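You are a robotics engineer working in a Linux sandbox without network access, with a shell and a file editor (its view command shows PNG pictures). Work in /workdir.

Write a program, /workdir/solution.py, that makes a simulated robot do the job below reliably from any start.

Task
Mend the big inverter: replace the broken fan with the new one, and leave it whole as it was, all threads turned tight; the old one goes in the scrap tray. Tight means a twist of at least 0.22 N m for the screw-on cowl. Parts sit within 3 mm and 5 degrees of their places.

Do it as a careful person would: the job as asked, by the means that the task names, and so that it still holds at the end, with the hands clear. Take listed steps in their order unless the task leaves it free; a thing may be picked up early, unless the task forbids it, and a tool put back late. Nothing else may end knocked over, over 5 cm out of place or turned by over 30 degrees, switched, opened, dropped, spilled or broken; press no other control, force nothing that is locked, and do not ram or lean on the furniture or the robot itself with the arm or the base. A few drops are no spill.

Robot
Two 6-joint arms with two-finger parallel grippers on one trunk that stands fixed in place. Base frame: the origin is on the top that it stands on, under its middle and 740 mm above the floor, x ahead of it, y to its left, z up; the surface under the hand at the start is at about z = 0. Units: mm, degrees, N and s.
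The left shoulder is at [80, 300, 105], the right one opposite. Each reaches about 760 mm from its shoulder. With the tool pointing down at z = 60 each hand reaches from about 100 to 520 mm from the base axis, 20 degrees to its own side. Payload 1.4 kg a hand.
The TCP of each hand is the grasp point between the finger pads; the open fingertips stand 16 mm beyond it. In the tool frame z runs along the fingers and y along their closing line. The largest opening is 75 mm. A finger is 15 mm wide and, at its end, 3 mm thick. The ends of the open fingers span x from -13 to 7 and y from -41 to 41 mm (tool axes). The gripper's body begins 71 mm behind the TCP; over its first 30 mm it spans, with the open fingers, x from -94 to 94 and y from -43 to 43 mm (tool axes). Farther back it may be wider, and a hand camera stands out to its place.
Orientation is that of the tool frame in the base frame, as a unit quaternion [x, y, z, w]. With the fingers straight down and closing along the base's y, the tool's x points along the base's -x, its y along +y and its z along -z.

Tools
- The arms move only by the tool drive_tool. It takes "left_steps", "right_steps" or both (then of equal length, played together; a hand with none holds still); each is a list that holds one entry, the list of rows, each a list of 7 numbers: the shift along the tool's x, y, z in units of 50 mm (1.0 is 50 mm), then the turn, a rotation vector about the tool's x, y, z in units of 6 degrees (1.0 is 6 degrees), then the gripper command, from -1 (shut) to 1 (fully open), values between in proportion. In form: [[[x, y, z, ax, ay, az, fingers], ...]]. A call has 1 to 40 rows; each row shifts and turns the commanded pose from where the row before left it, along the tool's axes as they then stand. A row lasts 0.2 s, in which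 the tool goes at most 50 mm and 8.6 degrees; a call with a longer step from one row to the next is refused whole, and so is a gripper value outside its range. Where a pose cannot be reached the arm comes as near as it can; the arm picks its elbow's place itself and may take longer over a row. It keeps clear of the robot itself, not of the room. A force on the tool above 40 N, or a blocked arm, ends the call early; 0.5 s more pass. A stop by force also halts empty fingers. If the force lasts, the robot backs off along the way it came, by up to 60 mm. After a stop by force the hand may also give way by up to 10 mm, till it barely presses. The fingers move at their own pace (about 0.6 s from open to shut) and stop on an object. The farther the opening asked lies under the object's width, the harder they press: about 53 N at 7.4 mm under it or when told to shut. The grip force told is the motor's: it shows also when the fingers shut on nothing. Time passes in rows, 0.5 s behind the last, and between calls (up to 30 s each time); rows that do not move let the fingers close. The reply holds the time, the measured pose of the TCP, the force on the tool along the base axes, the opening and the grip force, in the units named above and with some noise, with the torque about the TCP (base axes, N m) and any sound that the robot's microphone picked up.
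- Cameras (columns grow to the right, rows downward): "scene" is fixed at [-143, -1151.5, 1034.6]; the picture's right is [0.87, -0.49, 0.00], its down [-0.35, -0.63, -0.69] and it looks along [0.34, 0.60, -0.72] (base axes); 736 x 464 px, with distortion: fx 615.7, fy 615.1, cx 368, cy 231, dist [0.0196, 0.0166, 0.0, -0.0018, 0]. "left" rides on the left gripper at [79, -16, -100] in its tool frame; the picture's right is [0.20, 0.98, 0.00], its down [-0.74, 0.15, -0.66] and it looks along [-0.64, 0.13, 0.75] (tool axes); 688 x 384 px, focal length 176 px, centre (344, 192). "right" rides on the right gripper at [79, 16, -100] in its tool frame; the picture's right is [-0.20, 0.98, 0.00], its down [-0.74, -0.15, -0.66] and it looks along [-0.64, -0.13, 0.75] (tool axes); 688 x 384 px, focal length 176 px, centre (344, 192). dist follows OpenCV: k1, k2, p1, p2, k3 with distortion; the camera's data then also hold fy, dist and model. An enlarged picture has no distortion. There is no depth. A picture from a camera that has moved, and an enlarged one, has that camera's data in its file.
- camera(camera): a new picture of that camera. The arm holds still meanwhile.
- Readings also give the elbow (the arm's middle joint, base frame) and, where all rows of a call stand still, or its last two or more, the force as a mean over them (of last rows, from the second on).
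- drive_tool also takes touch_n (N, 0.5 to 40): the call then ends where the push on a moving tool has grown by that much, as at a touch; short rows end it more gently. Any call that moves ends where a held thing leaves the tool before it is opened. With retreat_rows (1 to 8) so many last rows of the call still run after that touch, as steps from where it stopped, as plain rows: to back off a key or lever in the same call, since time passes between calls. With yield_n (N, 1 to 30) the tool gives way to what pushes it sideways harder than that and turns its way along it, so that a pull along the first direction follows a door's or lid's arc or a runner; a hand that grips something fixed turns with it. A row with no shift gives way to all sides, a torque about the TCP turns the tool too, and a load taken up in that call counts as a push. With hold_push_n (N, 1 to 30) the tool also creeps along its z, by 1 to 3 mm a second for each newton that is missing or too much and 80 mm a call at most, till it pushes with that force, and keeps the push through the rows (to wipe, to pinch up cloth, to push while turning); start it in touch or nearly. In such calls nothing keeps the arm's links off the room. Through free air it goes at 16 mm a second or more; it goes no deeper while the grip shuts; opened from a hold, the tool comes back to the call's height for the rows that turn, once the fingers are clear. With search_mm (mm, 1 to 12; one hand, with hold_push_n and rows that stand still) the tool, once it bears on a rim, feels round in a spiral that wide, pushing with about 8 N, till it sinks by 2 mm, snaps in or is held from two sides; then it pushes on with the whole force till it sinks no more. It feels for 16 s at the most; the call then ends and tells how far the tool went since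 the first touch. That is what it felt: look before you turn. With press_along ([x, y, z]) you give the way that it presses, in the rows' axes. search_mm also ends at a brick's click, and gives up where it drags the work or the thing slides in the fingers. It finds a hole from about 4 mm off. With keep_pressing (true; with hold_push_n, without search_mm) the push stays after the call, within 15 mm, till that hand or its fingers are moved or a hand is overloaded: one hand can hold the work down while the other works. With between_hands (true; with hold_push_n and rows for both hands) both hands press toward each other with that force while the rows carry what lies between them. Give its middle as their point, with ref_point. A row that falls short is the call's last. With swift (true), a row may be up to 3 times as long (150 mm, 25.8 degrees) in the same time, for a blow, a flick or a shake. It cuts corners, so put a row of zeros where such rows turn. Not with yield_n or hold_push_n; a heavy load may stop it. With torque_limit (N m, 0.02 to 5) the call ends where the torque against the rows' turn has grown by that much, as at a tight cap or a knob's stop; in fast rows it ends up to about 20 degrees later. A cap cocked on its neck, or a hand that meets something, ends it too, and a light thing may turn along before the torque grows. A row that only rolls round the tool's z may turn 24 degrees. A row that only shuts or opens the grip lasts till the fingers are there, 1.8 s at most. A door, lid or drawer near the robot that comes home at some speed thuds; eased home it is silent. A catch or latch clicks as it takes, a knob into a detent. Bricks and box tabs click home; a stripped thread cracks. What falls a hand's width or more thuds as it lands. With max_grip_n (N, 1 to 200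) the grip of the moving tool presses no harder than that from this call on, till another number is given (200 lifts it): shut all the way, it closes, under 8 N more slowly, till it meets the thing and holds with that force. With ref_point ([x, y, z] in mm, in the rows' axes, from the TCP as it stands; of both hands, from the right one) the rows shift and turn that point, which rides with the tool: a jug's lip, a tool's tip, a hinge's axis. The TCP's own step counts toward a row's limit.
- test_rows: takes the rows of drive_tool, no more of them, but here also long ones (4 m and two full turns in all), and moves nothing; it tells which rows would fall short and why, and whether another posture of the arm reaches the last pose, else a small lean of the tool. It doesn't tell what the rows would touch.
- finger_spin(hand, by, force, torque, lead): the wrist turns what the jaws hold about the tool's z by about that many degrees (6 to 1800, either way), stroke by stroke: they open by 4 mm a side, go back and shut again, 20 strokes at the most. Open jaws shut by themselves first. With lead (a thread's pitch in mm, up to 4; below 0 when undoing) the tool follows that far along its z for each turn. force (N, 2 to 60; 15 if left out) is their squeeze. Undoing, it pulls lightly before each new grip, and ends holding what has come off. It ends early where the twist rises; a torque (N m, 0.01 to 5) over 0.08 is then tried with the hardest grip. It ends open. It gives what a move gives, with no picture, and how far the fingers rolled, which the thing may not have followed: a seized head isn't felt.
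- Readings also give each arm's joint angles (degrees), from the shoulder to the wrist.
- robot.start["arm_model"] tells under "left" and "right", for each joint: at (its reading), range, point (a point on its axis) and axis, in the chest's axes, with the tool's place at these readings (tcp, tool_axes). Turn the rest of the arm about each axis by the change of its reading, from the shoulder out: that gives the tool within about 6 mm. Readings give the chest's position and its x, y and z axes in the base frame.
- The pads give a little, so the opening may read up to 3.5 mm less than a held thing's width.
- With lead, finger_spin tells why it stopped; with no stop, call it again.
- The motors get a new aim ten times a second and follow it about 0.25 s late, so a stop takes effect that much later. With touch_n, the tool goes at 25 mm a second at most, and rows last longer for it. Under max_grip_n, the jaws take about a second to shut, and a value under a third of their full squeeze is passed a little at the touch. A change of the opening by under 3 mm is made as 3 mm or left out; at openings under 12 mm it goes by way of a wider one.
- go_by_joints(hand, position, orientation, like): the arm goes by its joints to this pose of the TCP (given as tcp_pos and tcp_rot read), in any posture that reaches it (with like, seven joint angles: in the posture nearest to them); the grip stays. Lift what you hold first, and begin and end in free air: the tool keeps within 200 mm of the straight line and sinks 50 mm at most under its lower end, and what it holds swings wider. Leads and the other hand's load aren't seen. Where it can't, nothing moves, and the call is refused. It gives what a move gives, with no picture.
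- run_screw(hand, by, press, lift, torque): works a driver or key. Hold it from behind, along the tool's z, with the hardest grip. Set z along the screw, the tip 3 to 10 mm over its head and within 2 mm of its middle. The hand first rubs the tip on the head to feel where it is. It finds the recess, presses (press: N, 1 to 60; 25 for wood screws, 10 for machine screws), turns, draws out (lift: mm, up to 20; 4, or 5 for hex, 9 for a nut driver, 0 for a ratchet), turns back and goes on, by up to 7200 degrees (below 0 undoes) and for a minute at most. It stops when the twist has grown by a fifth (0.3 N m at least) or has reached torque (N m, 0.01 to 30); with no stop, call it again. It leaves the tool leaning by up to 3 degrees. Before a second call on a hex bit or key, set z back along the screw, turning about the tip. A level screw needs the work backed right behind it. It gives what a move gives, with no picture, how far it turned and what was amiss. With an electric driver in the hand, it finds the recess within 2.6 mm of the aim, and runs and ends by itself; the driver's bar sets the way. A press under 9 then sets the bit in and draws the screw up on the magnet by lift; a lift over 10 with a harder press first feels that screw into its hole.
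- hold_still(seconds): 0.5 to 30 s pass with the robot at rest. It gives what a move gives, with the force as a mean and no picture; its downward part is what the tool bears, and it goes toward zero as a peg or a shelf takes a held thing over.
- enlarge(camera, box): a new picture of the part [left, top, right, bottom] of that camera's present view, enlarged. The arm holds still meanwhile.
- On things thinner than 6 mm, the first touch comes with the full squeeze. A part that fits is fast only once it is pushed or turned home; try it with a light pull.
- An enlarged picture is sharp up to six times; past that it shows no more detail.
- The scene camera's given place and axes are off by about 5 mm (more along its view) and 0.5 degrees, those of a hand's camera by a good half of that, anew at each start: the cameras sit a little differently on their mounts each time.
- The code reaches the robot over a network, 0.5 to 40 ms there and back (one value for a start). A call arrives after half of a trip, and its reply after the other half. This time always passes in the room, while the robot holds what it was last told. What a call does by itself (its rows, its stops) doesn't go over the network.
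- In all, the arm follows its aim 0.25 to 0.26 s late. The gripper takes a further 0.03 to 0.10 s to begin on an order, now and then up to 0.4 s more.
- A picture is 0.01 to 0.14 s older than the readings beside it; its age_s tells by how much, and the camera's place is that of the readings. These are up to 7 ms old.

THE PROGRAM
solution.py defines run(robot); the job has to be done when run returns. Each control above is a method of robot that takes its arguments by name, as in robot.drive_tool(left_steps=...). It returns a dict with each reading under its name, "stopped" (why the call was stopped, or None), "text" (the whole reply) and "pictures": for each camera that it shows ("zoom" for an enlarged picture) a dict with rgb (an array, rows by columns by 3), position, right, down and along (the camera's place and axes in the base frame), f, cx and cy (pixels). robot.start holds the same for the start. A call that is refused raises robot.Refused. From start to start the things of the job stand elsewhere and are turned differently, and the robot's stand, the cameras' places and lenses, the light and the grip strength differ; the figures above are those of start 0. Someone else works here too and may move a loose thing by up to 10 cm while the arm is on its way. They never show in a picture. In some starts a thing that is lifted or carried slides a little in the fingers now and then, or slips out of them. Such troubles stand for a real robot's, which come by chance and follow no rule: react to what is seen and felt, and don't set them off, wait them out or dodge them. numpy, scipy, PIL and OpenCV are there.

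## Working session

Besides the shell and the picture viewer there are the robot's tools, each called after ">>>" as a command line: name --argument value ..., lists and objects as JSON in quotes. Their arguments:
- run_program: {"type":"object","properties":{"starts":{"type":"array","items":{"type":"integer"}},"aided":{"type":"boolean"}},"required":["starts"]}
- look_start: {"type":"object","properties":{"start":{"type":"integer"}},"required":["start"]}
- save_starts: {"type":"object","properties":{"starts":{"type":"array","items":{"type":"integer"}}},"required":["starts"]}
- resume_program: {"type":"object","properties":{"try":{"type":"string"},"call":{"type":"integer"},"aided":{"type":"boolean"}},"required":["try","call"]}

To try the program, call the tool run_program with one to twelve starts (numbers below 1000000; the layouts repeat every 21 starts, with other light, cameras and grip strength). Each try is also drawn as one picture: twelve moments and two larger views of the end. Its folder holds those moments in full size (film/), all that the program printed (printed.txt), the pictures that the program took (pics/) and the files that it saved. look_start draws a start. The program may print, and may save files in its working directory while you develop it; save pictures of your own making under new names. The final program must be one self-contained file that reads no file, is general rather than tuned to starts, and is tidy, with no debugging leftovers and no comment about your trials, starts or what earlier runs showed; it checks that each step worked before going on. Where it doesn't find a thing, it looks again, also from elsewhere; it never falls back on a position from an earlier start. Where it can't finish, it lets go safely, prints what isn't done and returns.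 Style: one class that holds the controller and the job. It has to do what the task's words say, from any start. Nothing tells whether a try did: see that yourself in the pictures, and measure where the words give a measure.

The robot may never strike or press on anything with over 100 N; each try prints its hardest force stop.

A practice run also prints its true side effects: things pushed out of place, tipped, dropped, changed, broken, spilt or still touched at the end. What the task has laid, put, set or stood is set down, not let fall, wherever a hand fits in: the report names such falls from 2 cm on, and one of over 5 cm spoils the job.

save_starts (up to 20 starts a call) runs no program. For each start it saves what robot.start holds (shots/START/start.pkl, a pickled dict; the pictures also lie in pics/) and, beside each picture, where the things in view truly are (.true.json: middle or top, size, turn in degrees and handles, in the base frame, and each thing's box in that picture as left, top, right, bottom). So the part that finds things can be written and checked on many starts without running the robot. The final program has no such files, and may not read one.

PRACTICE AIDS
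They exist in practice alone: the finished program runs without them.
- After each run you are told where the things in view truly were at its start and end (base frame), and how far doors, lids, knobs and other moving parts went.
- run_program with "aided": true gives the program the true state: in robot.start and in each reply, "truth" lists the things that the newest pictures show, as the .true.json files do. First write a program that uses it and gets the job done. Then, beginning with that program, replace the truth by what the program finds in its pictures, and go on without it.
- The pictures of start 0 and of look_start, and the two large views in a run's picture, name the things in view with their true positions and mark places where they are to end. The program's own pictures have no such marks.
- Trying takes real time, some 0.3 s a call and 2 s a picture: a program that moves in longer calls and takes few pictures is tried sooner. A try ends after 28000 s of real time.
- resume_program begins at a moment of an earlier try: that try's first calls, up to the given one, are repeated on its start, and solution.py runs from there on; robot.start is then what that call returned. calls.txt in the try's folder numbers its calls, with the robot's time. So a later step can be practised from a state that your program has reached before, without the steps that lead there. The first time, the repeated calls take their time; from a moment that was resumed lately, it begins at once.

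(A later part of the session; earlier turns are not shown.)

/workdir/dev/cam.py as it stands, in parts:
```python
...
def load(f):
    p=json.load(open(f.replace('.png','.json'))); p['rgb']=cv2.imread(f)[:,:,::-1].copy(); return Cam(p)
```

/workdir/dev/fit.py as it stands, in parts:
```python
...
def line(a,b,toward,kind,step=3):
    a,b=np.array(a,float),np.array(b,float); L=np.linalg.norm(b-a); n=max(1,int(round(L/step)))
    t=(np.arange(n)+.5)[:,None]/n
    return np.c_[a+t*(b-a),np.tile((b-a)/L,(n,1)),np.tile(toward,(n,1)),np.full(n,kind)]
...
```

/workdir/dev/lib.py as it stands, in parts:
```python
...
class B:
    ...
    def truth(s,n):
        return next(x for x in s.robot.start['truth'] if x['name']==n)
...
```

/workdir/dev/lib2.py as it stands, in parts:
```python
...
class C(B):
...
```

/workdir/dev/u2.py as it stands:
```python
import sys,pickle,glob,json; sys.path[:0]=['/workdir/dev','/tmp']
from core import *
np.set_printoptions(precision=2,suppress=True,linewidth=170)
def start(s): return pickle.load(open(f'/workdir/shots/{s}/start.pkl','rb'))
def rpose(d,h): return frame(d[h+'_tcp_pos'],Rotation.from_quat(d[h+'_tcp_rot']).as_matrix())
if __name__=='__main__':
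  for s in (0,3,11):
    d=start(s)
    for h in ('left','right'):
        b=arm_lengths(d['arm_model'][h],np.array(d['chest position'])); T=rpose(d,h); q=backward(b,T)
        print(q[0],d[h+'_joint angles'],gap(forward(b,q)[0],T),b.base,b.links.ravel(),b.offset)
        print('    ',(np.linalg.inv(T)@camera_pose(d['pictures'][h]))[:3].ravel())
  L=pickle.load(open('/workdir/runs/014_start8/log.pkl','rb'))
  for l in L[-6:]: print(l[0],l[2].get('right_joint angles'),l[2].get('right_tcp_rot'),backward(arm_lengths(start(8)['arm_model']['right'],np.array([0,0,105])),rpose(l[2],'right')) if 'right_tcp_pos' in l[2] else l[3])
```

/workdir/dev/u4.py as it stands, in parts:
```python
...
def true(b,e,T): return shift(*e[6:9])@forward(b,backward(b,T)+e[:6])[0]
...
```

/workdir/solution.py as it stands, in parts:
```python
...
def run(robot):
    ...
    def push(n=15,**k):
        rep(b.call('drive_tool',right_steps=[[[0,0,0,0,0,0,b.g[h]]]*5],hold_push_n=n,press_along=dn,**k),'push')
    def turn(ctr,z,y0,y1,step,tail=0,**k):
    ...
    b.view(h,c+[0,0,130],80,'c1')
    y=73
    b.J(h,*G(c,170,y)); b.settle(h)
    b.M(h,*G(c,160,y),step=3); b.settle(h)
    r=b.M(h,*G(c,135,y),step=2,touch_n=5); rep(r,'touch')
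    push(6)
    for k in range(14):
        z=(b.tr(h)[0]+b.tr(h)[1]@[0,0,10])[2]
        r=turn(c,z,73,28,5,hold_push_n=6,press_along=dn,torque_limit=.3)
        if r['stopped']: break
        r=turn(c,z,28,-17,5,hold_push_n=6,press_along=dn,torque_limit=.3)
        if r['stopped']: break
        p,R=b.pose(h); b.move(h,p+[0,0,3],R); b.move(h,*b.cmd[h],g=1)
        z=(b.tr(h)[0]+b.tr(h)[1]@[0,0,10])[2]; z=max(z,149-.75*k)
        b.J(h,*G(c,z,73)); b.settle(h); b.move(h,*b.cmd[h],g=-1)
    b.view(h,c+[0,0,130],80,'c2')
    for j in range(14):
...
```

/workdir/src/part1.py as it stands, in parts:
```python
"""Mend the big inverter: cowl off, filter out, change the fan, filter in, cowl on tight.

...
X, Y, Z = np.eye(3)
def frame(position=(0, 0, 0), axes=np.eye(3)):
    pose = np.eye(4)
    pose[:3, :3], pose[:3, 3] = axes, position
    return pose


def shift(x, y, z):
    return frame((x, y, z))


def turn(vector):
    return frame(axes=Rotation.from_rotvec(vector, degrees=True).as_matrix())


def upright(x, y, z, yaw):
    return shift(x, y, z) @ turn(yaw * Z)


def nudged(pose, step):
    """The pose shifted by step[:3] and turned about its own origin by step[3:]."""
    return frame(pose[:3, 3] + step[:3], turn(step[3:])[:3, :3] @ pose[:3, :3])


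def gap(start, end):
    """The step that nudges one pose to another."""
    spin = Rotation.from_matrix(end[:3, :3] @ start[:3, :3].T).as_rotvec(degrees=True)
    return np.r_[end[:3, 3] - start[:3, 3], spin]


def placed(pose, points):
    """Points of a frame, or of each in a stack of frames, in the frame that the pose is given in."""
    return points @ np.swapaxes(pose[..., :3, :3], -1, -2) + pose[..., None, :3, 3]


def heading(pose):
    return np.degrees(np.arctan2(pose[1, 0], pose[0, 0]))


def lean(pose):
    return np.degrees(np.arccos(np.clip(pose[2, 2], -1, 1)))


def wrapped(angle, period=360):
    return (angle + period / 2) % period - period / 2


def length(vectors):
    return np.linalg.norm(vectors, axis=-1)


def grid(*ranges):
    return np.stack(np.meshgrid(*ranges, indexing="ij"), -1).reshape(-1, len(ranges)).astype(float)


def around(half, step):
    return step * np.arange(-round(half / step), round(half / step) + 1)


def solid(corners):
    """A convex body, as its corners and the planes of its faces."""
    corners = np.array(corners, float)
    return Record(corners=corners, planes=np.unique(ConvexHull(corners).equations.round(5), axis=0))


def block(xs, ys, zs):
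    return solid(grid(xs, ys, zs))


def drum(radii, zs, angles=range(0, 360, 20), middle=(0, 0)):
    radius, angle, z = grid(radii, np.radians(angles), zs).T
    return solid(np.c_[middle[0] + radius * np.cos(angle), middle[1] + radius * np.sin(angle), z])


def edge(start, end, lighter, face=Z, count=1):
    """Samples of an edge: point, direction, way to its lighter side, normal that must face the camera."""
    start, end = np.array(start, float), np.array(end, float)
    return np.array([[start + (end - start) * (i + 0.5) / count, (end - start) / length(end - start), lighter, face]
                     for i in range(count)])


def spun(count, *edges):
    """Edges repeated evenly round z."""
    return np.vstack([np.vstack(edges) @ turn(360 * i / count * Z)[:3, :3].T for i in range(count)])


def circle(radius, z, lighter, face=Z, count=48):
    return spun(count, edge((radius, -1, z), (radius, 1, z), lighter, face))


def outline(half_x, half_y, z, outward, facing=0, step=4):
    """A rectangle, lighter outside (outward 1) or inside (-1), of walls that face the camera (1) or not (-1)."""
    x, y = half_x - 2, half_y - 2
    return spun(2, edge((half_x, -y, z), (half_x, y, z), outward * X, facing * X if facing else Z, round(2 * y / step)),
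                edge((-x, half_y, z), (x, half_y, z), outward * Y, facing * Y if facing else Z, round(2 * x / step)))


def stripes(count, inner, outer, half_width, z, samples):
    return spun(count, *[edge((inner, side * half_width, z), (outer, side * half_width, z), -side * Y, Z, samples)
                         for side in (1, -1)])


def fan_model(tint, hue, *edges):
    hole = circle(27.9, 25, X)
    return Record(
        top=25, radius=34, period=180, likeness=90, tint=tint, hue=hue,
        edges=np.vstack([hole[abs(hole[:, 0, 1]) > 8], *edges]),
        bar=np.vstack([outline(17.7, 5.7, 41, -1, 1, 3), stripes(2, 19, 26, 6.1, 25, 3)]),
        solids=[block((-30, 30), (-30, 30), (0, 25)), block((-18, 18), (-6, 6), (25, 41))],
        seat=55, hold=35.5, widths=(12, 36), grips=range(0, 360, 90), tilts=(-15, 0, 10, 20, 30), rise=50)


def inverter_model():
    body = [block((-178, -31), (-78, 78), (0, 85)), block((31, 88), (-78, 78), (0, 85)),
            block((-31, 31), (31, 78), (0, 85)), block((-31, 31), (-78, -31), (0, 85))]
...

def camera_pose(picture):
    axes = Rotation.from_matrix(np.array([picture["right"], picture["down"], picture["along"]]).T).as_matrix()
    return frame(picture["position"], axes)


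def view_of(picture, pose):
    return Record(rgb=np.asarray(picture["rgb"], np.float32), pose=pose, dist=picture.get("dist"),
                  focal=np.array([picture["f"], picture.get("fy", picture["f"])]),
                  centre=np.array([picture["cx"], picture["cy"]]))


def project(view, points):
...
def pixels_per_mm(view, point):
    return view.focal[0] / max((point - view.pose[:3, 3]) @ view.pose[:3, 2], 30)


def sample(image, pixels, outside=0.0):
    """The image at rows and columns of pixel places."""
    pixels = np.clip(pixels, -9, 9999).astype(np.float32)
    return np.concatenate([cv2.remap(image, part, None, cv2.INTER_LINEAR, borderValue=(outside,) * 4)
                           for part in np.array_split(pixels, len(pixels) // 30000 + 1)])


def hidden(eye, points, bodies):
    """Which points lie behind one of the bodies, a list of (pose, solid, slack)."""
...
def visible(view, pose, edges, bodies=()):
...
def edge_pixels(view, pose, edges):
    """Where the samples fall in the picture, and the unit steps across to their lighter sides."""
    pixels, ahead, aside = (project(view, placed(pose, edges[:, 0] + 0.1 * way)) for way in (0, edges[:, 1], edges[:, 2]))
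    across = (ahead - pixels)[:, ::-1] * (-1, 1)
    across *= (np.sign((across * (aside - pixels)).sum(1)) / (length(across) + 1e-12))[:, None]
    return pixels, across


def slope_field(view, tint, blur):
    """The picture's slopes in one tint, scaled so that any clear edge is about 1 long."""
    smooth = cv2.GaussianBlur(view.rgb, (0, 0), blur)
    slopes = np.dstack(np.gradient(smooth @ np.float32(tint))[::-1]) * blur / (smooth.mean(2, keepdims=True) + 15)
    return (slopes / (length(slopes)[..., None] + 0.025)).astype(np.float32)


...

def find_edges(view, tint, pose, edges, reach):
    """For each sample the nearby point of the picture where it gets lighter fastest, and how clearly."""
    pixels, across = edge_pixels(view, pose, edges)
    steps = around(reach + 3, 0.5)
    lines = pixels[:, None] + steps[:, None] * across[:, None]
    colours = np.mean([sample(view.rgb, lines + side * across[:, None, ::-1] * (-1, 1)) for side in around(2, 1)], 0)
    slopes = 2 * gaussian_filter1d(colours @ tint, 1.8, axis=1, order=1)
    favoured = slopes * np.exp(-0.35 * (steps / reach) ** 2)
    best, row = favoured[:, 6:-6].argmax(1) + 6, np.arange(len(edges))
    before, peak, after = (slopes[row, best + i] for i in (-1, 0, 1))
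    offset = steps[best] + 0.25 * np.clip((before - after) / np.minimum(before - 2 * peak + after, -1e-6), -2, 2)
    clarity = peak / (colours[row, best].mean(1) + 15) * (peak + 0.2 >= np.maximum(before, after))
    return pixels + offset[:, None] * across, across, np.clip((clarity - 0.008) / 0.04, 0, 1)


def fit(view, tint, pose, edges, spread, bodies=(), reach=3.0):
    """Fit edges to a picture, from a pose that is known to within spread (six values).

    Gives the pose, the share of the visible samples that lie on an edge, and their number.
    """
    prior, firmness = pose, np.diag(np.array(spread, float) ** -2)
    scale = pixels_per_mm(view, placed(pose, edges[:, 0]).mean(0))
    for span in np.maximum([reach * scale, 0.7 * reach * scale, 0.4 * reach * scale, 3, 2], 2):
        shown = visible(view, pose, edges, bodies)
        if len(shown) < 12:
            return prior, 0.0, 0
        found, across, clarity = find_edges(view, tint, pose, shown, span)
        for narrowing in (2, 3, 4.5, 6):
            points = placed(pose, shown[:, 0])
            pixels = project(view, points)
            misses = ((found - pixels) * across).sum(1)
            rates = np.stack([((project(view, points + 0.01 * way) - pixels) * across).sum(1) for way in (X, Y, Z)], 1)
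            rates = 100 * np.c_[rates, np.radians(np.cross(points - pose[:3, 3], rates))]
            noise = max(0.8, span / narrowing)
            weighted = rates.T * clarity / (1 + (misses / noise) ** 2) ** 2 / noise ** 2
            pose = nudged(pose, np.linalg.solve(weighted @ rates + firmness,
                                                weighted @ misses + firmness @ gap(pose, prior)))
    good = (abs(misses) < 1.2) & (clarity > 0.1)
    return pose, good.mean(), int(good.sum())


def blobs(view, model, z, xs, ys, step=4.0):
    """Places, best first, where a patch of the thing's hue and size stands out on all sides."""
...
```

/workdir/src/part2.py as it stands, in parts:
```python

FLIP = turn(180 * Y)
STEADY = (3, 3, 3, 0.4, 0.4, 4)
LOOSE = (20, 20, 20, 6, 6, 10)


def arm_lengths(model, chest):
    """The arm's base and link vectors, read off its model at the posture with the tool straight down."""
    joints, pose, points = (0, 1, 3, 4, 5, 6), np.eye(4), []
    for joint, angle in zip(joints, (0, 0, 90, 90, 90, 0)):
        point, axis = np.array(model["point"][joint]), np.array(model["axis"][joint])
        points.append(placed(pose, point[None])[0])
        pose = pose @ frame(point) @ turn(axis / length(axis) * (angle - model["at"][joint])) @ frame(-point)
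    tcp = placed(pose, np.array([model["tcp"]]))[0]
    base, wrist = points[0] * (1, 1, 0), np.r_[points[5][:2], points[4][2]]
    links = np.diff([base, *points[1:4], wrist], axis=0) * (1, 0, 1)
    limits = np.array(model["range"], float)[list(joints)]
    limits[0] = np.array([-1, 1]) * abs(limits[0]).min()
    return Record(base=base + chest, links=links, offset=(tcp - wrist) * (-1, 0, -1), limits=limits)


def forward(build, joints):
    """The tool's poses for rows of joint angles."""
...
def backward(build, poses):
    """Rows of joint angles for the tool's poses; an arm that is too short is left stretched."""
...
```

```bash
cd /workdir/src; python3 - <<'E'
s=open('part1.py').read()
a=s.index('def edge('); b=s.index('def camera_pose')
s=s[:a]+'''def edge(start, end, lighter, face=Z, count=1):
    """Samples of an edge: point, direction, way to its lighter side, normal that must face the camera."""
    start, end = np.array(start, float), np.array(end, float)
    return np.array([[start + (end - start) * (i + 0.5) / count, (end - start) / length(end - start), lighter, face]
                     for i in range(count)])


def tinted(tint, *edges):
    """Edges with a fifth row: the weights of red, green and blue by which one side is lighter."""
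    edges = np.vstack(edges)
    return np.concatenate([edges, np.tile(tint, (len(edges), 1, 1))], axis=1)


def spun(count, *edges):
    """Edges repeated evenly round z."""
    return np.vstack([np.vstack(edges) @ turn(360 * i / count * Z)[:3, :3].T for i in range(count)])


def circle(radius, z, lighter, face=Z, count=48):
    return spun(count, edge((radius, -1, z), (radius, 1, z), lighter, face))


def outline(half_x, half_y, z, outward, facing=0, step=4):
    """A rectangle, lighter outside (outward 1) or inside (-1), of walls that face the camera (1) or not (-1)."""
    x, y = half_x - 2, half_y - 2
    return spun(2, edge((half_x, -y, z), (half_x, y, z), outward * X, facing * X if facing else Z, round(2 * y / step)),
                edge((-x, half_y, z), (x, half_y, z), outward * Y, facing * Y if facing else Z, round(2 * x / step)))


def stripes(count, inner, outer, half_width, z, samples):
    return spun(count, *[edge((inner, side * half_width, z), (outer, side * half_width, z), -side * Y, Z, samples)
                         for side in (1, -1)])


GREY, PALE, BROWN, RED, YELLOW = (0.3, 0.4, 0.3), (0, 0.5, 0.5), (1.3, 0, -0.9), (1, -0.5, -0.5), (0.2, 0.8, -1)
NEUTRAL = (-1, 0, 1)


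def fan_model(hue, *edges):
    hole = circle(27.9, 25, X)
    return Record(
        top=25, height=41, radius=34, period=180, likeness=90, hue=hue,
        edges=np.vstack([tinted(PALE, hole[abs(hole[:, 0, 1]) > 8]), *edges]),
        bar=tinted(GREY, outline(17.7, 5.7, 41, -1, 1, 3), stripes(2, 19, 26, 6.1, 25, 3)),
        solids=[block((-30, 30), (-30, 30), (0, 25)), block((-18, 18), (-6, 6), (25, 41))],
        entry=86, seat=55, rest=57, hold=35.5, widths=(12, 36), grips=range(0, 360, 90), rise=50)


def inverter_model():
    body = [block((-178, -31), (-78, 78), (0, 85)), block((31, 88), (-78, 78), (0, 85)),
            block((-31, 31), (31, 78), (0, 85)), block((-31, 31), (-78, -31), (0, 85))]
    neck = [drum((46.7, 50.3), (85, 98), (a, a + 15, a + 30)) for a in range(0, 360, 30)]
    lid = outline(125, 75.2, 85, -1, 0, 10)
    lid[:, 0, 0] -= 45
    edges = tinted(RED, lid, outline(35, 35, 85, 1), circle(50.3, 98, X, -X), circle(50.3, 85, X, X),
                   circle(46.7, 98, -X, X), circle(46.7, 85, -X, -X))
    return Record(top=85, radius=70, period=360, likeness=360, hue=None, edges=edges, bar=None, solids=body + neck)


MODELS = {
    "inverter": inverter_model(),
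    "cowl": Record(
        top=44, height=64, radius=55, period=180, likeness=18, hue=NEUTRAL,
        edges=tinted(PALE, stripes(20, 31.5, 48.5, 2.25, 44, 3), circle(30, 44, X, Z, 20), circle(50, 44, -X, Z, 20)),
        bar=tinted(GREY, outline(24, 7, 63.5, -1, 1, 2), outline(24, 7, 44, 1, 1, 2)),
        solids=[drum([55], (0, 44)), block((-24, 24), (-7, 7), (44, 64))],
        entry=98, seat=86, rest=92, hold=55.5, widths=(14, 48), grips=range(0, 360, 90), rise=42),
    "filter": Record(
        top=19, height=34, radius=45, period=60, likeness=60, hue=NEUTRAL,
        edges=tinted(PALE, stripes(6, 11, 39, 1.6, 19.8, 6), circle(40.9, 19, X), circle(45.1, 19, -X, -X)), bar=None,
        solids=[drum([45], (0, 19)), drum([9], (19, 34))],
        entry=98, seat=85, rest=85, hold=30, widths=(17, 17), grips=range(0, 360, 30), rise=36),
    "old fan": fan_model(NEUTRAL, tinted(PALE, outline(30, 30, 25, -1))),
    "new fan": fan_model((-1.5, 0, 1), tinted(BROWN, outline(30, 30, 25, 1, -1), outline(30, 30, 0, 1, 1)),
                         tinted(PALE, outline(30, 30, 25, -1, 1))),
    "tray": Record(
        top=30, radius=60, period=180, likeness=180, hue=(0, 1, -1),
        edges=tinted(YELLOW, outline(70, 60, 30, -1, -1, 6), outline(70, 60, 0, -1, 1, 6)), bar=None,
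        solids=[block((-70, 70), (-60, 60), (0, 4))] + [block((s * 67, s * 70), (-60, 60), (0, 30)) for s in (1, -1)]
        + [block((-70, 70), (s * 57, s * 60), (0, 30)) for s in (1, -1)]),
}


def finger_solids(opening):
    corners = np.array([(5, 0, 17), (-7.5, 0, 17), (5, 3.5, 17), (-7.5, 3.5, 17), (-71, 0, -58), (-71, 24, -58),
                        (4, 0, -58), (4, 24, -58)])
    return [solid((corners + (0, opening / 2, 0)) * (1, side, 1)) for side in (1, -1)]


def finger_edges(opening, camera_side):
    """The outlines of the far and the near fingertip, as the hand's camera sees them."""
    outlines = {-1: [(-25.1, 0.6, -5.1), (-7.2, 0.8, 16.6), (4.6, 1.05, 16.8), (4.7, 2.75, 16.8), (3.9, 6, 4.3),
                     (2.95, 9.05, -7.4)],
                1: [(-24.8, 0.75, -4.9), (-5.75, 0.65, 17.6), (4.1, 1.5, 16.45), (4.15, 3.2, 16.45), (3.8, 5.85, 4.25),
                    (2.75, 8.55, -7.5)]}
    edges = []
    for nearness, corners in outlines.items():
        side = nearness * camera_side
        corners = (np.array(corners) + (0, opening / 2, 0)) * (1, side, 1)
        lighter = (-side * Y, -side * Y, Z, side * Y, side * Y)
        for start, end, way, count in zip(corners, corners[1:], lighter, (10, 4, 2, 6, 6)):
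            edges.append(edge(start + 0.1 * (end - start), end - 0.1 * (end - start), way, -Z, count))
    return tinted((1, 0, 0), *edges)


'''+s[b:]
a=s.index('def slope_field'); b=s.index('def find_edges')
s=s[:a]+'''def slope_fields(view, blur):
    """The slopes of each colour along the picture's rows and columns, as shares of the brightness."""
    smooth = cv2.GaussianBlur(view.rgb, (0, 0), blur)
    return [np.gradient(smooth, axis=axis) * np.float32(blur) / (smooth.mean(2, keepdims=True) + 15) for axis in (1, 0)]


def match(view, fields, pose, edges, offsets, bodies=()):
    """How well (up to 1) the edges lie on the picture's slopes, for the pose shifted by each of the offsets."""
    edges = visible(view, pose, edges, bodies)
    if len(edges) < 6:
        return np.zeros(len(offsets))
    across = edge_pixels(view, pose, edges)[1]
    pixels = project(view, placed(pose, edges[:, 0]) + offsets[:, None])
    right, down = (np.einsum("ijk,jk->ij", sample(field, pixels), edges[:, 4]) for field in fields)
    return ((right * across[:, 0] + down * across[:, 1]) / (np.hypot(right, down) + 0.025)).sum(1) / (len(edges) + 6)


'''+s[b:]
s=s.replace("def find_edges(view, tint, pose","def find_edges(view, pose").replace("gaussian_filter1d(colours @ tint, 1.8","gaussian_filter1d((colours * edges[:, None, 4]).sum(2), 1.8")
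s=s.replace("def fit(view, tint, pose","def fit(view, pose").replace("find_edges(view, tint, pose, shown","find_edges(view, pose, shown")
s+='''

def recognise(view, model, guesses, offsets, spread, bodies=(), enough=0.6):
    """The thing's pose, fitted from the best of the shifted guesses, or None where it isn't there."""
    def covers(pose):
        return [(pose, part, -0.8) for part in model.solids] + list(bodies)

    scale = pixels_per_mm(view, guesses[0][:3, 3] + model.top * Z)
    fields = slope_fields(view, max(1.3 * scale, 1))
    scores = np.array([match(view, fields, guess, model.edges, offsets, covers(guess)) for guess in guesses])
    guess, offset = np.unravel_index(scores.argmax(), scores.shape)
    pose = shift(*offsets[offset]) @ guesses[guess]
    pose, share, count = fit(view, pose, model.edges, spread, covers(pose))
    if share < enough or count < 22:
        return None
    if model.bar is not None:
        fields = slope_fields(view, max(0.5 * scale, 1))
        turns = [pose @ turn(angle * Z) for angle in range(0, model.period, model.likeness)]
        pose = max(turns, key=lambda p: match(view, fields, p, model.bar, np.zeros((1, 3)), covers(p))[0])
    return pose
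'''
open('part1.py','w').write(s)
s=open('part2.py').read()
s=s.replace('''FLIP = turn(180 * Y)
STEADY = (3, 3, 3, 0.4, 0.4, 4)
LOOSE = (20, 20, 20, 6, 6, 10)
''','''FLIP = turn(180 * Y)
''').replace("    limits[0] = np.array([-1, 1]) * abs(limits[0]).min()\n","    limits[0], limits[2, 0] = np.array([-1, 1]) * abs(limits[0]).min(), 26\n")
open('part2.py','w').write(s)
E
cat > part3.py <<'E'


def grip_pose(model, yaw, tilt):
    """The tool in a thing's frame: pads on its handle, fingers tilted about their closing line."""
    return upright(0, 0, model.hold, yaw) @ turn(-tilt * Y) @ FLIP @ shift(0, 0, -10)


PLAY = np.array([0.16, 0, 0, 0, 0.12, 0.1])
PITCH = 3.0
STROKE_TILT = 20
TWIST = 0.55
HAND = np.vstack([grid((-94, -60, -30, 0, 30, 60, 94), (-43, 0, 43), (-71,)), grid((-94, 104), (-43, 0, 43), (-105,)),
                  grid((-38, -15, 5), (-25, 0, 25), (-20,)), grid((-62, -30, 5), (-45, 0, 45), (-45,)),
                  grid((-100, 10), (-50, 50), (-170, -230))])
ZONE = ((60, 530), (-800, 800))
ON_BENCH, AT_NECK, IN_HAND = (5, 5, 3, 0.5, 0.5, 5), (4, 4, 0.7, 0.25, 0.25, 3), (3, 3, 3, 3, 3, 3)
LOOSE = (20, 20, 20, 6, 6, 10)


class Setback(Exception):
    """A step did not go as meant; it may be tried again."""


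class Mender:
    """Finds the parts, moves the arms and does the job."""

    def __init__(self, robot):
        self.robot = robot
        self.poses = {}
        self.avoided = []
        self.main = None
        self.turned = 0.0
        self.filter_yaw = None
        self.arms = [self.new_arm(name, side) for name, side in (("left", 1), ("right", -1))]
        self.take_readings(robot.start)

    # Readings and the arms' own errors

    def new_arm(self, name, side):
        start = self.robot.start
        build = arm_lengths(start["arm_model"][name], np.array(start["chest position"]))
        reading = frame(start[f"{name}_tcp_pos"], Rotation.from_quat(start[f"{name}_tcp_rot"]).as_matrix())
        arm = Record(name=name, side=side, build=build, first=reading, command=reading, fingers=1.0,
                     joints=backward(build, reading)[0], lag=np.zeros(6), errors=np.zeros(15), calibrated=False,
                     mount=np.linalg.inv(reading) @ camera_pose(start["pictures"][name]), load=None, held=None)
        home = self.post(arm, 0)
        arm.room = solid(np.vstack([placed(home, np.vstack([HAND, grid([0], (-45, 45), [17])])),
                                    drum([60], (0, 380), middle=build.base).corners]))
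        return arm

    def take_readings(self, reply):
        for arm in self.arms:
            if f"{arm.name}_tcp_pos" in reply:
                axes = Rotation.from_quat(reply[f"{arm.name}_tcp_rot"]).as_matrix()
                arm.reading = frame(reply[f"{arm.name}_tcp_pos"], axes)
                joints = backward(arm.build, arm.reading)[0]
                arm.lag, arm.joints = np.clip(arm.lag + joints - arm.joints, -PLAY, PLAY), joints
                arm.opening, arm.torque = reply[f"{arm.name}_opening"], reply[f"{arm.name}_ft_torque"][2]

    def call(self, control, **arguments):
        try:
            reply = getattr(self.robot, control)(**arguments)
        except self.robot.Refused as refusal:
            raise Setback(f"{control} was refused: {refusal}") from refusal
        self.take_readings(reply)
        return reply

    @staticmethod
    def true_tool(arm, joints, errors):
        """Errors are six joint offsets, a shift of the base, and a shift and a turn of the camera."""
        return shift(*errors[6:9]) @ forward(arm.build, joints + errors[:6])

    def tool(self, arm):
        return self.true_tool(arm, arm.joints - arm.lag, arm.errors)[0]

    @staticmethod
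    def joints_for(arm, tools):
        return backward(arm.build, shift(*-arm.errors[6:9]) @ tools) - arm.errors[:6] + arm.lag

    @staticmethod
    def leeway(arm, joints):
        return np.minimum(joints - arm.build.limits[:, 0], arm.build.limits[:, 1] - joints).min(-1)

    @staticmethod
    def bearing(arm, pose):
        x, y, _ = pose[:3, 3] - arm.build.base
        return np.degrees(np.arctan2(y, x))

    # Room to move

    def obstacles(self, arm, but=()):
        """All that the hand must not meet: things, the shelf, the mast, both arms and a wall by the idle arm."""
        fixed = [solid([(x, y, z) for y in (-1000, 1000) for x, z in ((535, 0), (535, 75), (700, 380), (700, 0))]),
                 drum([50], (0, 90)), drum([32], (0, 700)), drum([52], (0, 150), middle=arm.build.base)]
        fixed += [other.room for other in self.arms if other is not arm]
        if self.main is not None:
            fixed.append(block((-200, 700), -self.main.side * np.array([420, 600]), (0, 700)))
        return [(np.eye(4), body) for body in fixed] + [
            (pose, part) for name, pose in self.poses.items() if name not in but for part in MODELS[name].solids]

    @staticmethod
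    def clearance(points, obstacles):
        """The least distance from the obstacles of each set of points."""
        return np.min([((points - pose[:3, 3]) @ (pose[:3, :3] @ body.planes[:, :3].T) + body.planes[:, 3]).max(-1).min(-1)
                       for pose, body in obstacles], axis=0)

    def post(self, arm, bearing):
        """A high pose near the arm's base, from which its camera overlooks the bench."""
        return upright(*arm.build.base[:2], 0, bearing) @ shift(215, 0, 215) @ turn(-22 * Y) @ FLIP

    def within_reach(self, arm, tool):
        """The joints for a pose in free air, with the fingers tilted outward as far as the wrist needs."""
        axis = turn(self.bearing(arm, tool) * Z)[:3, 1]
        joints = self.joints_for(arm, np.array([nudged(tool, np.r_[0, 0, 0, -tilt * axis]) for tilt in range(60)]))
        fits = self.leeway(arm, joints) > 2.5
        if not fits.any():
            raise Setback(f"a pose is beyond the {arm.name} arm")
        return joints[fits.argmax()]

    def column(self, arm, tool, height):
        """The joints on the way straight up from a pose to a height."""
        rise = max(height - tool[2, 3], 0)
        return np.array([self.within_reach(arm, shift(0, 0, dz) @ tool) for dz in np.linspace(0, rise, int(rise / 15) + 2)])

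    # Moving

    def drive(self, arm, joints, pace=25.0, rests=0, **options):
        """Go through rows of joint angles, at most pace mm in a row of the robot's."""
        rows = []
        for goal in forward(arm.build, joints):
            step = gap(arm.command, goal)
            count = int(max(length(step[:3]) / pace, length(step[3:]) / 7)) + 1
            for _ in range(count):
                axes = arm.command[:3, :3].T
                rows.append([*(axes @ step[:3] / count / 50).tolist(), *(axes @ step[3:] / count / 6).tolist(), arm.fingers])
                arm.command = nudged(arm.command, step / count)
        rows += [[0.0] * 6 + [arm.fingers]] * rests
        for first in range(0, len(rows), 40):
            reply = self.call("drive_tool", **{f"{arm.name}_steps": [rows[first:first + 40]]}, **options)
            if reply["stopped"]:
                break
        miss = gap(arm.reading, arm.command)
        if reply["stopped"] or "hold_push_n" in options or length(miss[:3]) > 20 or length(miss[3:]) > 8:
            arm.command = arm.reading
        if reply["stopped"] and not {"touch_n", "torque_limit"} & set(options):
            raise Setback(f"the {arm.name} hand met something: {reply['stopped']}")
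        return reply

    def stay(self, arm, rests=0, **options):
        return self.drive(arm, backward(arm.build, arm.command), rests=rests, **options)

    def glide(self, arm, tool, pace=25.0, **options):
        joints = self.joints_for(arm, tool)
        if self.leeway(arm, joints)[0] < 0.8:
            raise Setback(f"a pose is beyond the {arm.name} arm")
        return self.drive(arm, joints, pace, **options)

    def settle(self, arm, tool, tolerance=0.6, tries=5):
        """Work off what the soft joints leave between the tool and a pose in free air."""
        for _ in range(tries):
            miss = gap(self.tool(arm), tool)
            if length(miss[:3] * (1, 1, 0.6)) < tolerance and length(miss[3:]) < 1.2 * tolerance:
                return
            arm.command = arm.reading
            self.glide(arm, tool, 8)

    def travel(self, arm, goal):
        """Go up, across at the lowest height that is clear, and down to the goal."""
        start = self.tool(arm)
        points = [HAND] + [placed(np.eye(4), finger.corners) for finger in finger_solids(75 if arm.load is None else arm.opening)]
        if arm.load:
            points += [placed(arm.held, part.corners) for part in MODELS[arm.load].solids]
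        points, obstacles = np.vstack(points), self.obstacles(arm, [arm.load])
        for height in np.arange(max(start[2, 3], goal[2, 3]), 290, 8):
            ends = [self.within_reach(arm, shift(0, 0, height - pose[2, 3]) @ pose) for pose in (start, goal)]
            across = np.linspace(*ends, int(abs(ends[1] - ends[0]).max() / 3) + 2)
            swept = placed(self.true_tool(arm, across, arm.errors), points)
            if min(self.clearance(swept, obstacles).min(), swept[..., 2].min()) > 8:
                break
        else:
            raise Setback(f"no clear way for the {arm.name} hand")
        if height > start[2, 3] + 2:
            self.drive(arm, self.column(arm, start, height)[1:])
        self.drive(arm, across[::-2][::-1], 30)
        end = self.true_tool(arm, self.within_reach(arm, goal), arm.errors)[0]
        if height > goal[2, 3] + 2:
            self.settle(arm, self.true_tool(arm, ends[1], arm.errors)[0], 5, 2)
            self.drive(arm, self.column(arm, goal, height)[-2::-1], 15)
        self.settle(arm, end, 2.5, 3)
        if length(gap(self.tool(arm), end)[:3]) > 12:
            raise Setback(f"the {arm.name} hand fell short")

    def lower(self, arm, tool, beyond=0.0, touch=5):
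        """Go down to a pose, or so far beyond it, until something is in the way; gives the height left."""
        for _ in range(4):
            before = self.tool(arm)[2, 3]
            stopped = self.glide(arm, shift(0, 0, -beyond) @ tool, 3, touch_n=touch)["stopped"]
            if not stopped or before - self.tool(arm)[2, 3] < 1.5 or self.tool(arm)[2, 3] < tool[2, 3] + 1:
                break
        return self.tool(arm)[2, 3] - tool[2, 3]

    def press(self, arm, force, rests=5):
        down = self.tool(arm)[:3, :3].T @ -Z
        return self.stay(arm, rests, hold_push_n=force, press_along=down.tolist())

    def set_fingers(self, arm, opening):
        arm.fingers = float(np.clip(opening / 37.5 - 1, -1, 1))
        self.stay(arm)

    def park(self, arm):
        home = self.post(arm, 0)
        if length(gap(self.tool(arm), home)[:3]) > 30:
            self.travel(arm, home)

    def use(self, arm):
        for other in self.arms:
            if other is not arm:
                self.park(other)

    # Seeing

    def snapshot(self, arm, middle=None, radius=None):
        """A picture of a hand's camera (the scene's for no arm), enlarged about a ball if one is given."""
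        name = arm.name if arm else "scene"
        if middle is None:
            picture = self.call("camera", camera=name)["pictures"][name]
        else:
            whole = self.robot.start["pictures"][name]
            eye = self.tool(arm) @ nudged(arm.mount, arm.errors[9:]) if arm else camera_pose(whole)
            view, size = view_of(whole, eye), np.array(whole["rgb"].shape[1::-1])
            half = size / 2 * np.clip(2 * radius * pixels_per_mm(view, middle) / size[1], 1 / 6, 0.99)
            centre = np.clip(project(view, middle), half, size - half)
            box = np.r_[centre - half, centre + half].astype(int).tolist()
            picture = self.call("enlarge", camera=name, box=box)["pictures"]["zoom"]
        if arm is None:
            return view_of(picture, camera_pose(picture))
        reading = frame(arm.reading[:3, 3], camera_pose(picture)[:3, :3] @ arm.mount[:3, :3].T)
        joints = backward(arm.build, reading)[0] - arm.lag
        view = view_of(picture, self.true_tool(arm, joints, arm.errors)[0] @ nudged(arm.mount, arm.errors[9:]))
        view.joints = joints
        return view

    def covers(self, arm, name):
        """The bodies that may hide a thing from a camera."""
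        poses = {other: pose for other, pose in self.poses.items() if other != name}
        fingers = []
        if arm:
            fingers = [(self.tool(arm), finger, 1.5) for finger in finger_solids(arm.opening)]
            if arm.load not in (None, name):
                poses[arm.load] = self.tool(arm) @ arm.held
        return fingers + [(pose, part, 1.0 if arm and other == arm.load else -0.5)
                          for other, pose in poses.items() for part in MODELS[other].solids]

    def examine(self, arm, view, name, guess, spread, half=12, heights=(0,), swing=None):
        """Recognise a thing that stands about as guessed; of its like turns, give that nearest to the guess."""
        model = MODELS[name]
        step = 190 / model.radius
        turns = np.arange(0, model.likeness, step) if swing is None else around(swing, step)
        offsets = grid(around(half, 2), around(half, 2), heights)
        pose = recognise(view, model, [guess @ turn(angle * Z) for angle in turns], offsets, spread, self.covers(arm, name))
        if pose is None:
            return None
        return pose @ turn(model.period * round(wrapped(heading(guess) - heading(pose)) / model.period) * Z)

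    def look(self, arm, name, heights=(0,)):
        """Measure a thing where it is thought to stand; tells whether it is there."""
        model, known = MODELS[name], self.poses[name]
        guess = upright(*known[:3, 3], heading(known))
        view = self.snapshot(arm, guess[:3, 3] + model.top * Z, model.radius + 22)
        if name == "inverter":
            pose = self.examine(arm, view, name, shift(0, 0, -guess[2, 3]) @ guess, AT_NECK, 8, swing=6)
        else:
            pose = self.examine(arm, view, name, guess, ON_BENCH, heights=heights)
        if pose is not None:
            self.poses[name] = pose
        return pose is not None

    def scan(self, arm, name, heights, last):
        """Look for a thing in one camera's whole view, and check the likeliest places in enlarged pictures."""
        model, view, places = MODELS[name], self.snapshot(arm), []
        others = [(pose, part) for other, pose in self.poses.items() for part in MODELS[other].solids]
        for height in heights:
            for place, contrast in zip(*blobs(view, model, height, *ZONE)):
                middle = (place + model.top * Z)[None]
                if not hidden(view.pose[:3, 3], middle, self.covers(arm, name))[0] and (
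                        name in ("cowl", "old fan") or not others or self.clearance(middle, others) > 15):
                    nearness = 0 if last is None else np.exp(-length(place[:2] - last[:2, 3]) / 150)
                    places.append((contrast * (1 + 2 * nearness), place))
        for _, place in sorted(places, key=lambda entry: -entry[0])[:3]:
            view = self.snapshot(arm, place + model.top * Z, model.radius + 45)
            guess = upright(*place, 0 if last is None else heading(last))
            spread = ON_BENCH if arm is None or arm.calibrated else LOOSE
            pose = self.examine(arm, view, name, guess, spread, 26, (0,) if spread is ON_BENCH else (-14, 0, 14))
            if pose is not None:
                if spread is LOOSE:
                    eye = view.pose[:3, 3]
                    middle = pose[:3, 3] + model.top * Z
                    middle = eye + (middle - eye) * (place[2] + model.top - eye[2]) / (middle[2] - eye[2])
                    pose = upright(*middle[:2], place[2], heading(pose))
                self.poses[name] = pose
                return True
        return False

    def search(self, name, heights=(0,)):
        """Find a thing anew: with the cameras as they stand, then from other places."""
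        last = self.poses.pop(name, None)
        arms = sorted(self.arms, key=lambda arm: arm is not self.main)
        if any(self.scan(arm, name, heights, last) for arm in [arms[0], None, arms[1]]):
            return
        for bearing in (45, -45, 0, 80):
            for arm in arms:
                if bearing >= 0 or arm is self.main:
                    self.use(arm)
                    self.travel(arm, self.post(arm, -arm.side * bearing))
                    if self.scan(arm, name, heights, last):
                        return
            if self.scan(None, name, heights, last):
                return
        if last is not None:
            self.poses[name] = last
        raise Setback(f"the {name} was not found")

    def see_fingertips(self, arm):
        """Where the fingertips appear in the tool frame, by the camera's stated mount; None against a dark ground."""
        view = self.snapshot(arm, placed(self.tool(arm), 4 * Z[None])[0], 40)
        view.pose = arm.mount
        edges, offsets = finger_edges(arm.opening, np.sign(arm.mount[1, 3])), grid(*[around(11, 1)] * 3)
        scores = match(view, slope_fields(view, 3), np.eye(4), edges, offsets)
        pose, share, _ = fit(view, shift(*offsets[scores.argmax()]), edges, (5, 5, 5, 0.3, 0.3, 0.3), reach=1)
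        return placed(pose, 10 * Z[None])[0] if share > 0.65 else None

    def calibrate(self, arm, name):
        """Learn the arm's errors by viewing a thing that stands level at a known height from several sides."""
        model, sights, tips = MODELS[name], [], None
        self.use(arm)
        self.set_fingers(arm, 75)
        for x, y, z, swing, tilt in ((-25, 0, 68, 0, 20), (0, 0, 42, 50, 20), (0, 0, 42, -50, 20), (-40, 45, 50, -15, 20),
                                     (15, -30, 40, 10, 20), (0, 0, 45, 30, 28), (-20, 0, 55, -30, 15), (0, 20, 45, 60, 15)):
            known = self.poses[name]
            spot = upright(*known[:3, 3], self.bearing(arm, known)) @ upright(x, y, model.height + z, swing)
            try:
                self.travel(arm, spot @ turn(-tilt * Y) @ FLIP)
            except Setback:
                continue
            if tips is None:
                tips = self.see_fingertips(arm)
            half = (40, 20, 14)[min(len(sights), 2)]
            view = self.snapshot(arm, known[:3, 3] + model.top * Z, model.radius + 10 + half)
            pose = self.examine(arm, view, name, known, LOOSE, half, around(half / 3, 7))
            if pose is not None:
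                sights.append((view.joints, np.linalg.inv(view.pose) @ pose @ shift(0, 0, model.top)))
                misses = self.solve_errors(arm, name, sights, tips)
                if len(sights) >= 5 and tips is not None:
                    break
        if len(sights) < 3 or np.median(length(misses[:, :3])) > 2.5:
            arm.errors = np.zeros(15)
            raise Setback(f"the {name} was not seen well enough to calibrate the {arm.name} arm")
        arm.calibrated = True

    def solve_errors(self, arm, name, sights, tips):
        model, known = MODELS[name], self.poses[name]
        joints, seen = (np.array(part) for part in zip(*sights))
        first = backward(arm.build, arm.first)
        noise = np.repeat((0.5, 0.25) if name == "cowl" else (0.8, 0.8), 3)

        def misses(values):
            mark = upright(*values[15:17], known[2, 3] + model.top, values[17])
            poses = self.true_tool(arm, joints, values) @ nudged(arm.mount, values[9:15]) @ seen
            steps = np.array([gap(mark, pose @ turn(model.likeness * round(
                wrapped(values[17] - heading(pose)) / model.likeness) * Z)) for pose in poses])
            return steps

        def residuals(values):
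            scaled = (misses(values) / noise).ravel()
            drift = self.true_tool(arm, first, values)[0, :3, 3] - arm.first[:3, 3]
            parts = [scaled / (1 + scaled ** 2 / 6) ** 0.25, drift / 6, values[:6] / (0.7, 0.7, 0.7, 4, 4, 4),
                     values[9:12] / 5, values[12:15] / 0.3]
            if tips is not None:
                moved = nudged(arm.mount, values[9:15]) @ np.linalg.inv(arm.mount)
                parts.append((placed(moved, tips[None])[0] - 10 * Z) / 0.5)
            return np.concatenate(parts)

        latest = self.true_tool(arm, joints[-1], arm.errors)[0] @ nudged(arm.mount, arm.errors[9:]) @ seen[-1]
        values = least_squares(residuals, np.r_[arm.errors, latest[:2, 3], heading(latest)]).x
        arm.errors = values[:15]
        self.poses[name] = upright(*values[15:17], known[2, 3], values[17])
        return misses(values)

    def check_load(self, arm):
        """Make sure that the thing is still in the hand, and measure how it sits there."""
        name, model = arm.load, MODELS[arm.load]
        self.stay(arm)
        if arm.opening < 5:
            self.poses[name], arm.load = self.tool(arm) @ arm.held, None
            self.search(name, (0, 88))
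            raise Setback(f"the {name} slipped out of the hand")
        tool = self.tool(arm)
        view = self.snapshot(arm, placed(tool @ arm.held, model.top * Z[None])[0], model.radius + 18)
        guesses = [tool @ shift(0, 0, 10) @ turn(angle * Y) @ shift(0, 0, -10) @ arm.held for angle in around(20, 5)]
        offsets = grid(around(8, 2), [0], around(8, 2)) @ tool[:3, :3].T
        pose = recognise(view, Record(**{**vars(model), "bar": None}), guesses, offsets, IN_HAND, self.covers(arm, name))
        if pose is not None:
            arm.held = np.linalg.inv(tool) @ pose

    # Choosing grips and places

    def strain(self, arm, name, tools):
        """A cost for each tool pose: infinite where it, or the lift from it, is beyond the arm."""
        joints = self.joints_for(arm, tools)
        lifted = self.joints_for(arm, shift(0, 0, MODELS[name].rise) @ tools)
        leeway = np.minimum(self.leeway(arm, joints), self.leeway(arm, lifted))
        costs = 0.1 * abs(joints[:, 5]) + 0.3 * abs(joints[:, 4] - 90) + 2 * np.maximum(9 - leeway, 0)
        return np.where(leeway > 3, costs, np.inf).reshape(tools.shape[:-2])

    def choose(self, arm, name, goals, source=None, accept=None):
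        """The best grip (a new one at source, else the one held) and the index of a goal for it, or None."""
        model, obstacles = MODELS[name], self.obstacles(arm, [name])
        if source is None:
            grips, costs = np.linalg.inv(arm.held)[None], np.zeros(1)
        else:
            ways = grid(model.grips, (-15, 0, 10, 20, 30))
            grips = np.array([grip_pose(model, *way) for way in ways])
            endwise = (ways[:, 0] % 180 == 90) * (model.widths[1] > model.widths[0])
            costs = self.strain(arm, name, source @ grips) + 0.4 * abs(ways[:, 1] - 12) + 6 * endwise
            costs[self.clearance(placed(source @ grips, HAND), obstacles) < 5] = np.inf
        poses = np.array([pose for pose, _ in goals])
        costs = costs + self.strain(arm, name, poses[:, None] @ grips) + np.array([[cost] for _, cost in goals])
        refused = set()
        for flat in np.argsort(costs, axis=None)[:3000]:
            goal, grip = np.unravel_index(flat, costs.shape)
            if np.isinf(costs[goal, grip]):
                break
            if goal not in refused and self.clearance(placed(poses[goal] @ grips[grip], HAND), obstacles) > 5:
                if accept is None or accept(poses[goal]):
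                    return grips[grip], goal
                refused.add(goal)
        return None

    def free_spots(self, name):
        """Places on the bench, each with its cost, where a thing has room around it."""
        neck, radius = self.poses["inverter"][:3, 3], 1.25 * MODELS[name].radius
        spots = grid(np.arange(130, 480, 25), neck[1] + around(450, 25), [2])
        others = [pose[:3, 3] for other, pose in self.poses.items() if other not in (name, "inverter")]
        spare = self.clearance(spots[:, None], self.obstacles(self.main, [name])) - radius
        spare = np.minimum(spare, np.min([length(spots[:, :2] - p[:2]) for p in others + self.avoided], axis=0) - 75 - radius / 2)
        away = length(spots[:, :2] - neck[:2])
        costs = 0.08 * away + 0.5 * np.maximum(45 - spare, 0)
        usable = (spare > 8) & (self.main.side * (spots[:, 1] - neck[1]) < 280)
        return [(upright(*spot[:2], 0, yaw), cost) for spot, cost in zip(spots[usable], costs[usable])
                for yaw in range(0, 360, 30)]

    def plan(self, name, goals):
        """The arm and grip that take a thing to one of the goals, or else to a spot on the bench on the way."""
        source, arms = self.poses[name], sorted(self.arms, key=lambda arm: arm is not self.main)
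        finishers = arms if name == "old fan" else arms[:1]
        for arm in finishers:
            choice = self.choose(arm, name, goals, source)
            if choice:
                return arm, choice[0], None
        spots = [(pose, cost + 0.04 * length(gap(source, pose)[:3])) for pose, cost in self.free_spots(name)]
        for arm in sorted(arms, key=lambda arm: length((source[:3, 3] - arm.build.base)[:2])):
            choice = self.choose(arm, name, spots, source,
                                 lambda spot: any(self.choose(other, name, goals, spot) for other in finishers))
            if choice:
                return arm, choice[0], spots[choice[1]]
        raise Setback(f"no grip on the {name} is within reach")

    # Taking and placing

    def clasp(self, arm, name, grip):
        """Shut the fingers on a thing's handle and check its width."""
        width = MODELS[name].widths[int(abs(grip[0, 1]) > 0.7)]
        self.set_fingers(arm, 0)
        if abs(arm.opening - width) > 3:
            self.set_fingers(arm, width + 24)
            raise Setback(f"the fingers missed the {name}")
        arm.load, arm.held = name, np.linalg.inv(self.tool(arm)) @ self.poses[name]

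    def let_go(self, arm, opening=None):
        self.poses[arm.load], arm.load = self.tool(arm) @ arm.held, None
        self.set_fingers(arm, opening or arm.opening + 16)

    def rise(self, arm, height, pace=10.0):
        tool = self.tool(arm)
        self.drive(arm, self.column(arm, tool, tool[2, 3] + height)[1:], pace)

    def fetch(self, name, goals):
        """Pick a thing up with a grip that suits its goals; gives the spot on the way, if one is needed."""
        model = MODELS[name]
        for _ in range(5):
            known = self.poses[name]
            arm, grip, stop = self.plan(name, goals())
            self.use(arm)
            if not arm.calibrated:
                self.calibrate(arm, name)
                continue
            self.set_fingers(arm, model.widths[int(abs(grip[0, 1]) > 0.7)] + 17)
            self.travel(arm, shift(0, 0, 32) @ known @ grip)
            if not self.look(arm, name):
                self.search(name, (0, 88) if name != "old fan" else (0, 55, 88))
            elif length(gap(known, self.poses[name])[:3]) < 15 and length(gap(known, self.poses[name])[3:]) < 10:
                break
        else:
            raise Setback(f"the {name} was not where it had been seen")
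        target = self.poses[name] @ grip
        self.settle(arm, shift(0, 0, 26) @ target, 2, 2)
        if self.lower(arm, shift(0, 0, 3) @ target, touch=8) > 5:
            self.rise(arm, 25)
            raise Setback(f"the fingers were stopped above the {name}")
        self.settle(arm, target, 1)
        self.clasp(arm, name, grip)
        self.rise(arm, 12, 3)
        self.rise(arm, model.rise - 8)
        self.check_load(arm)
        return stop

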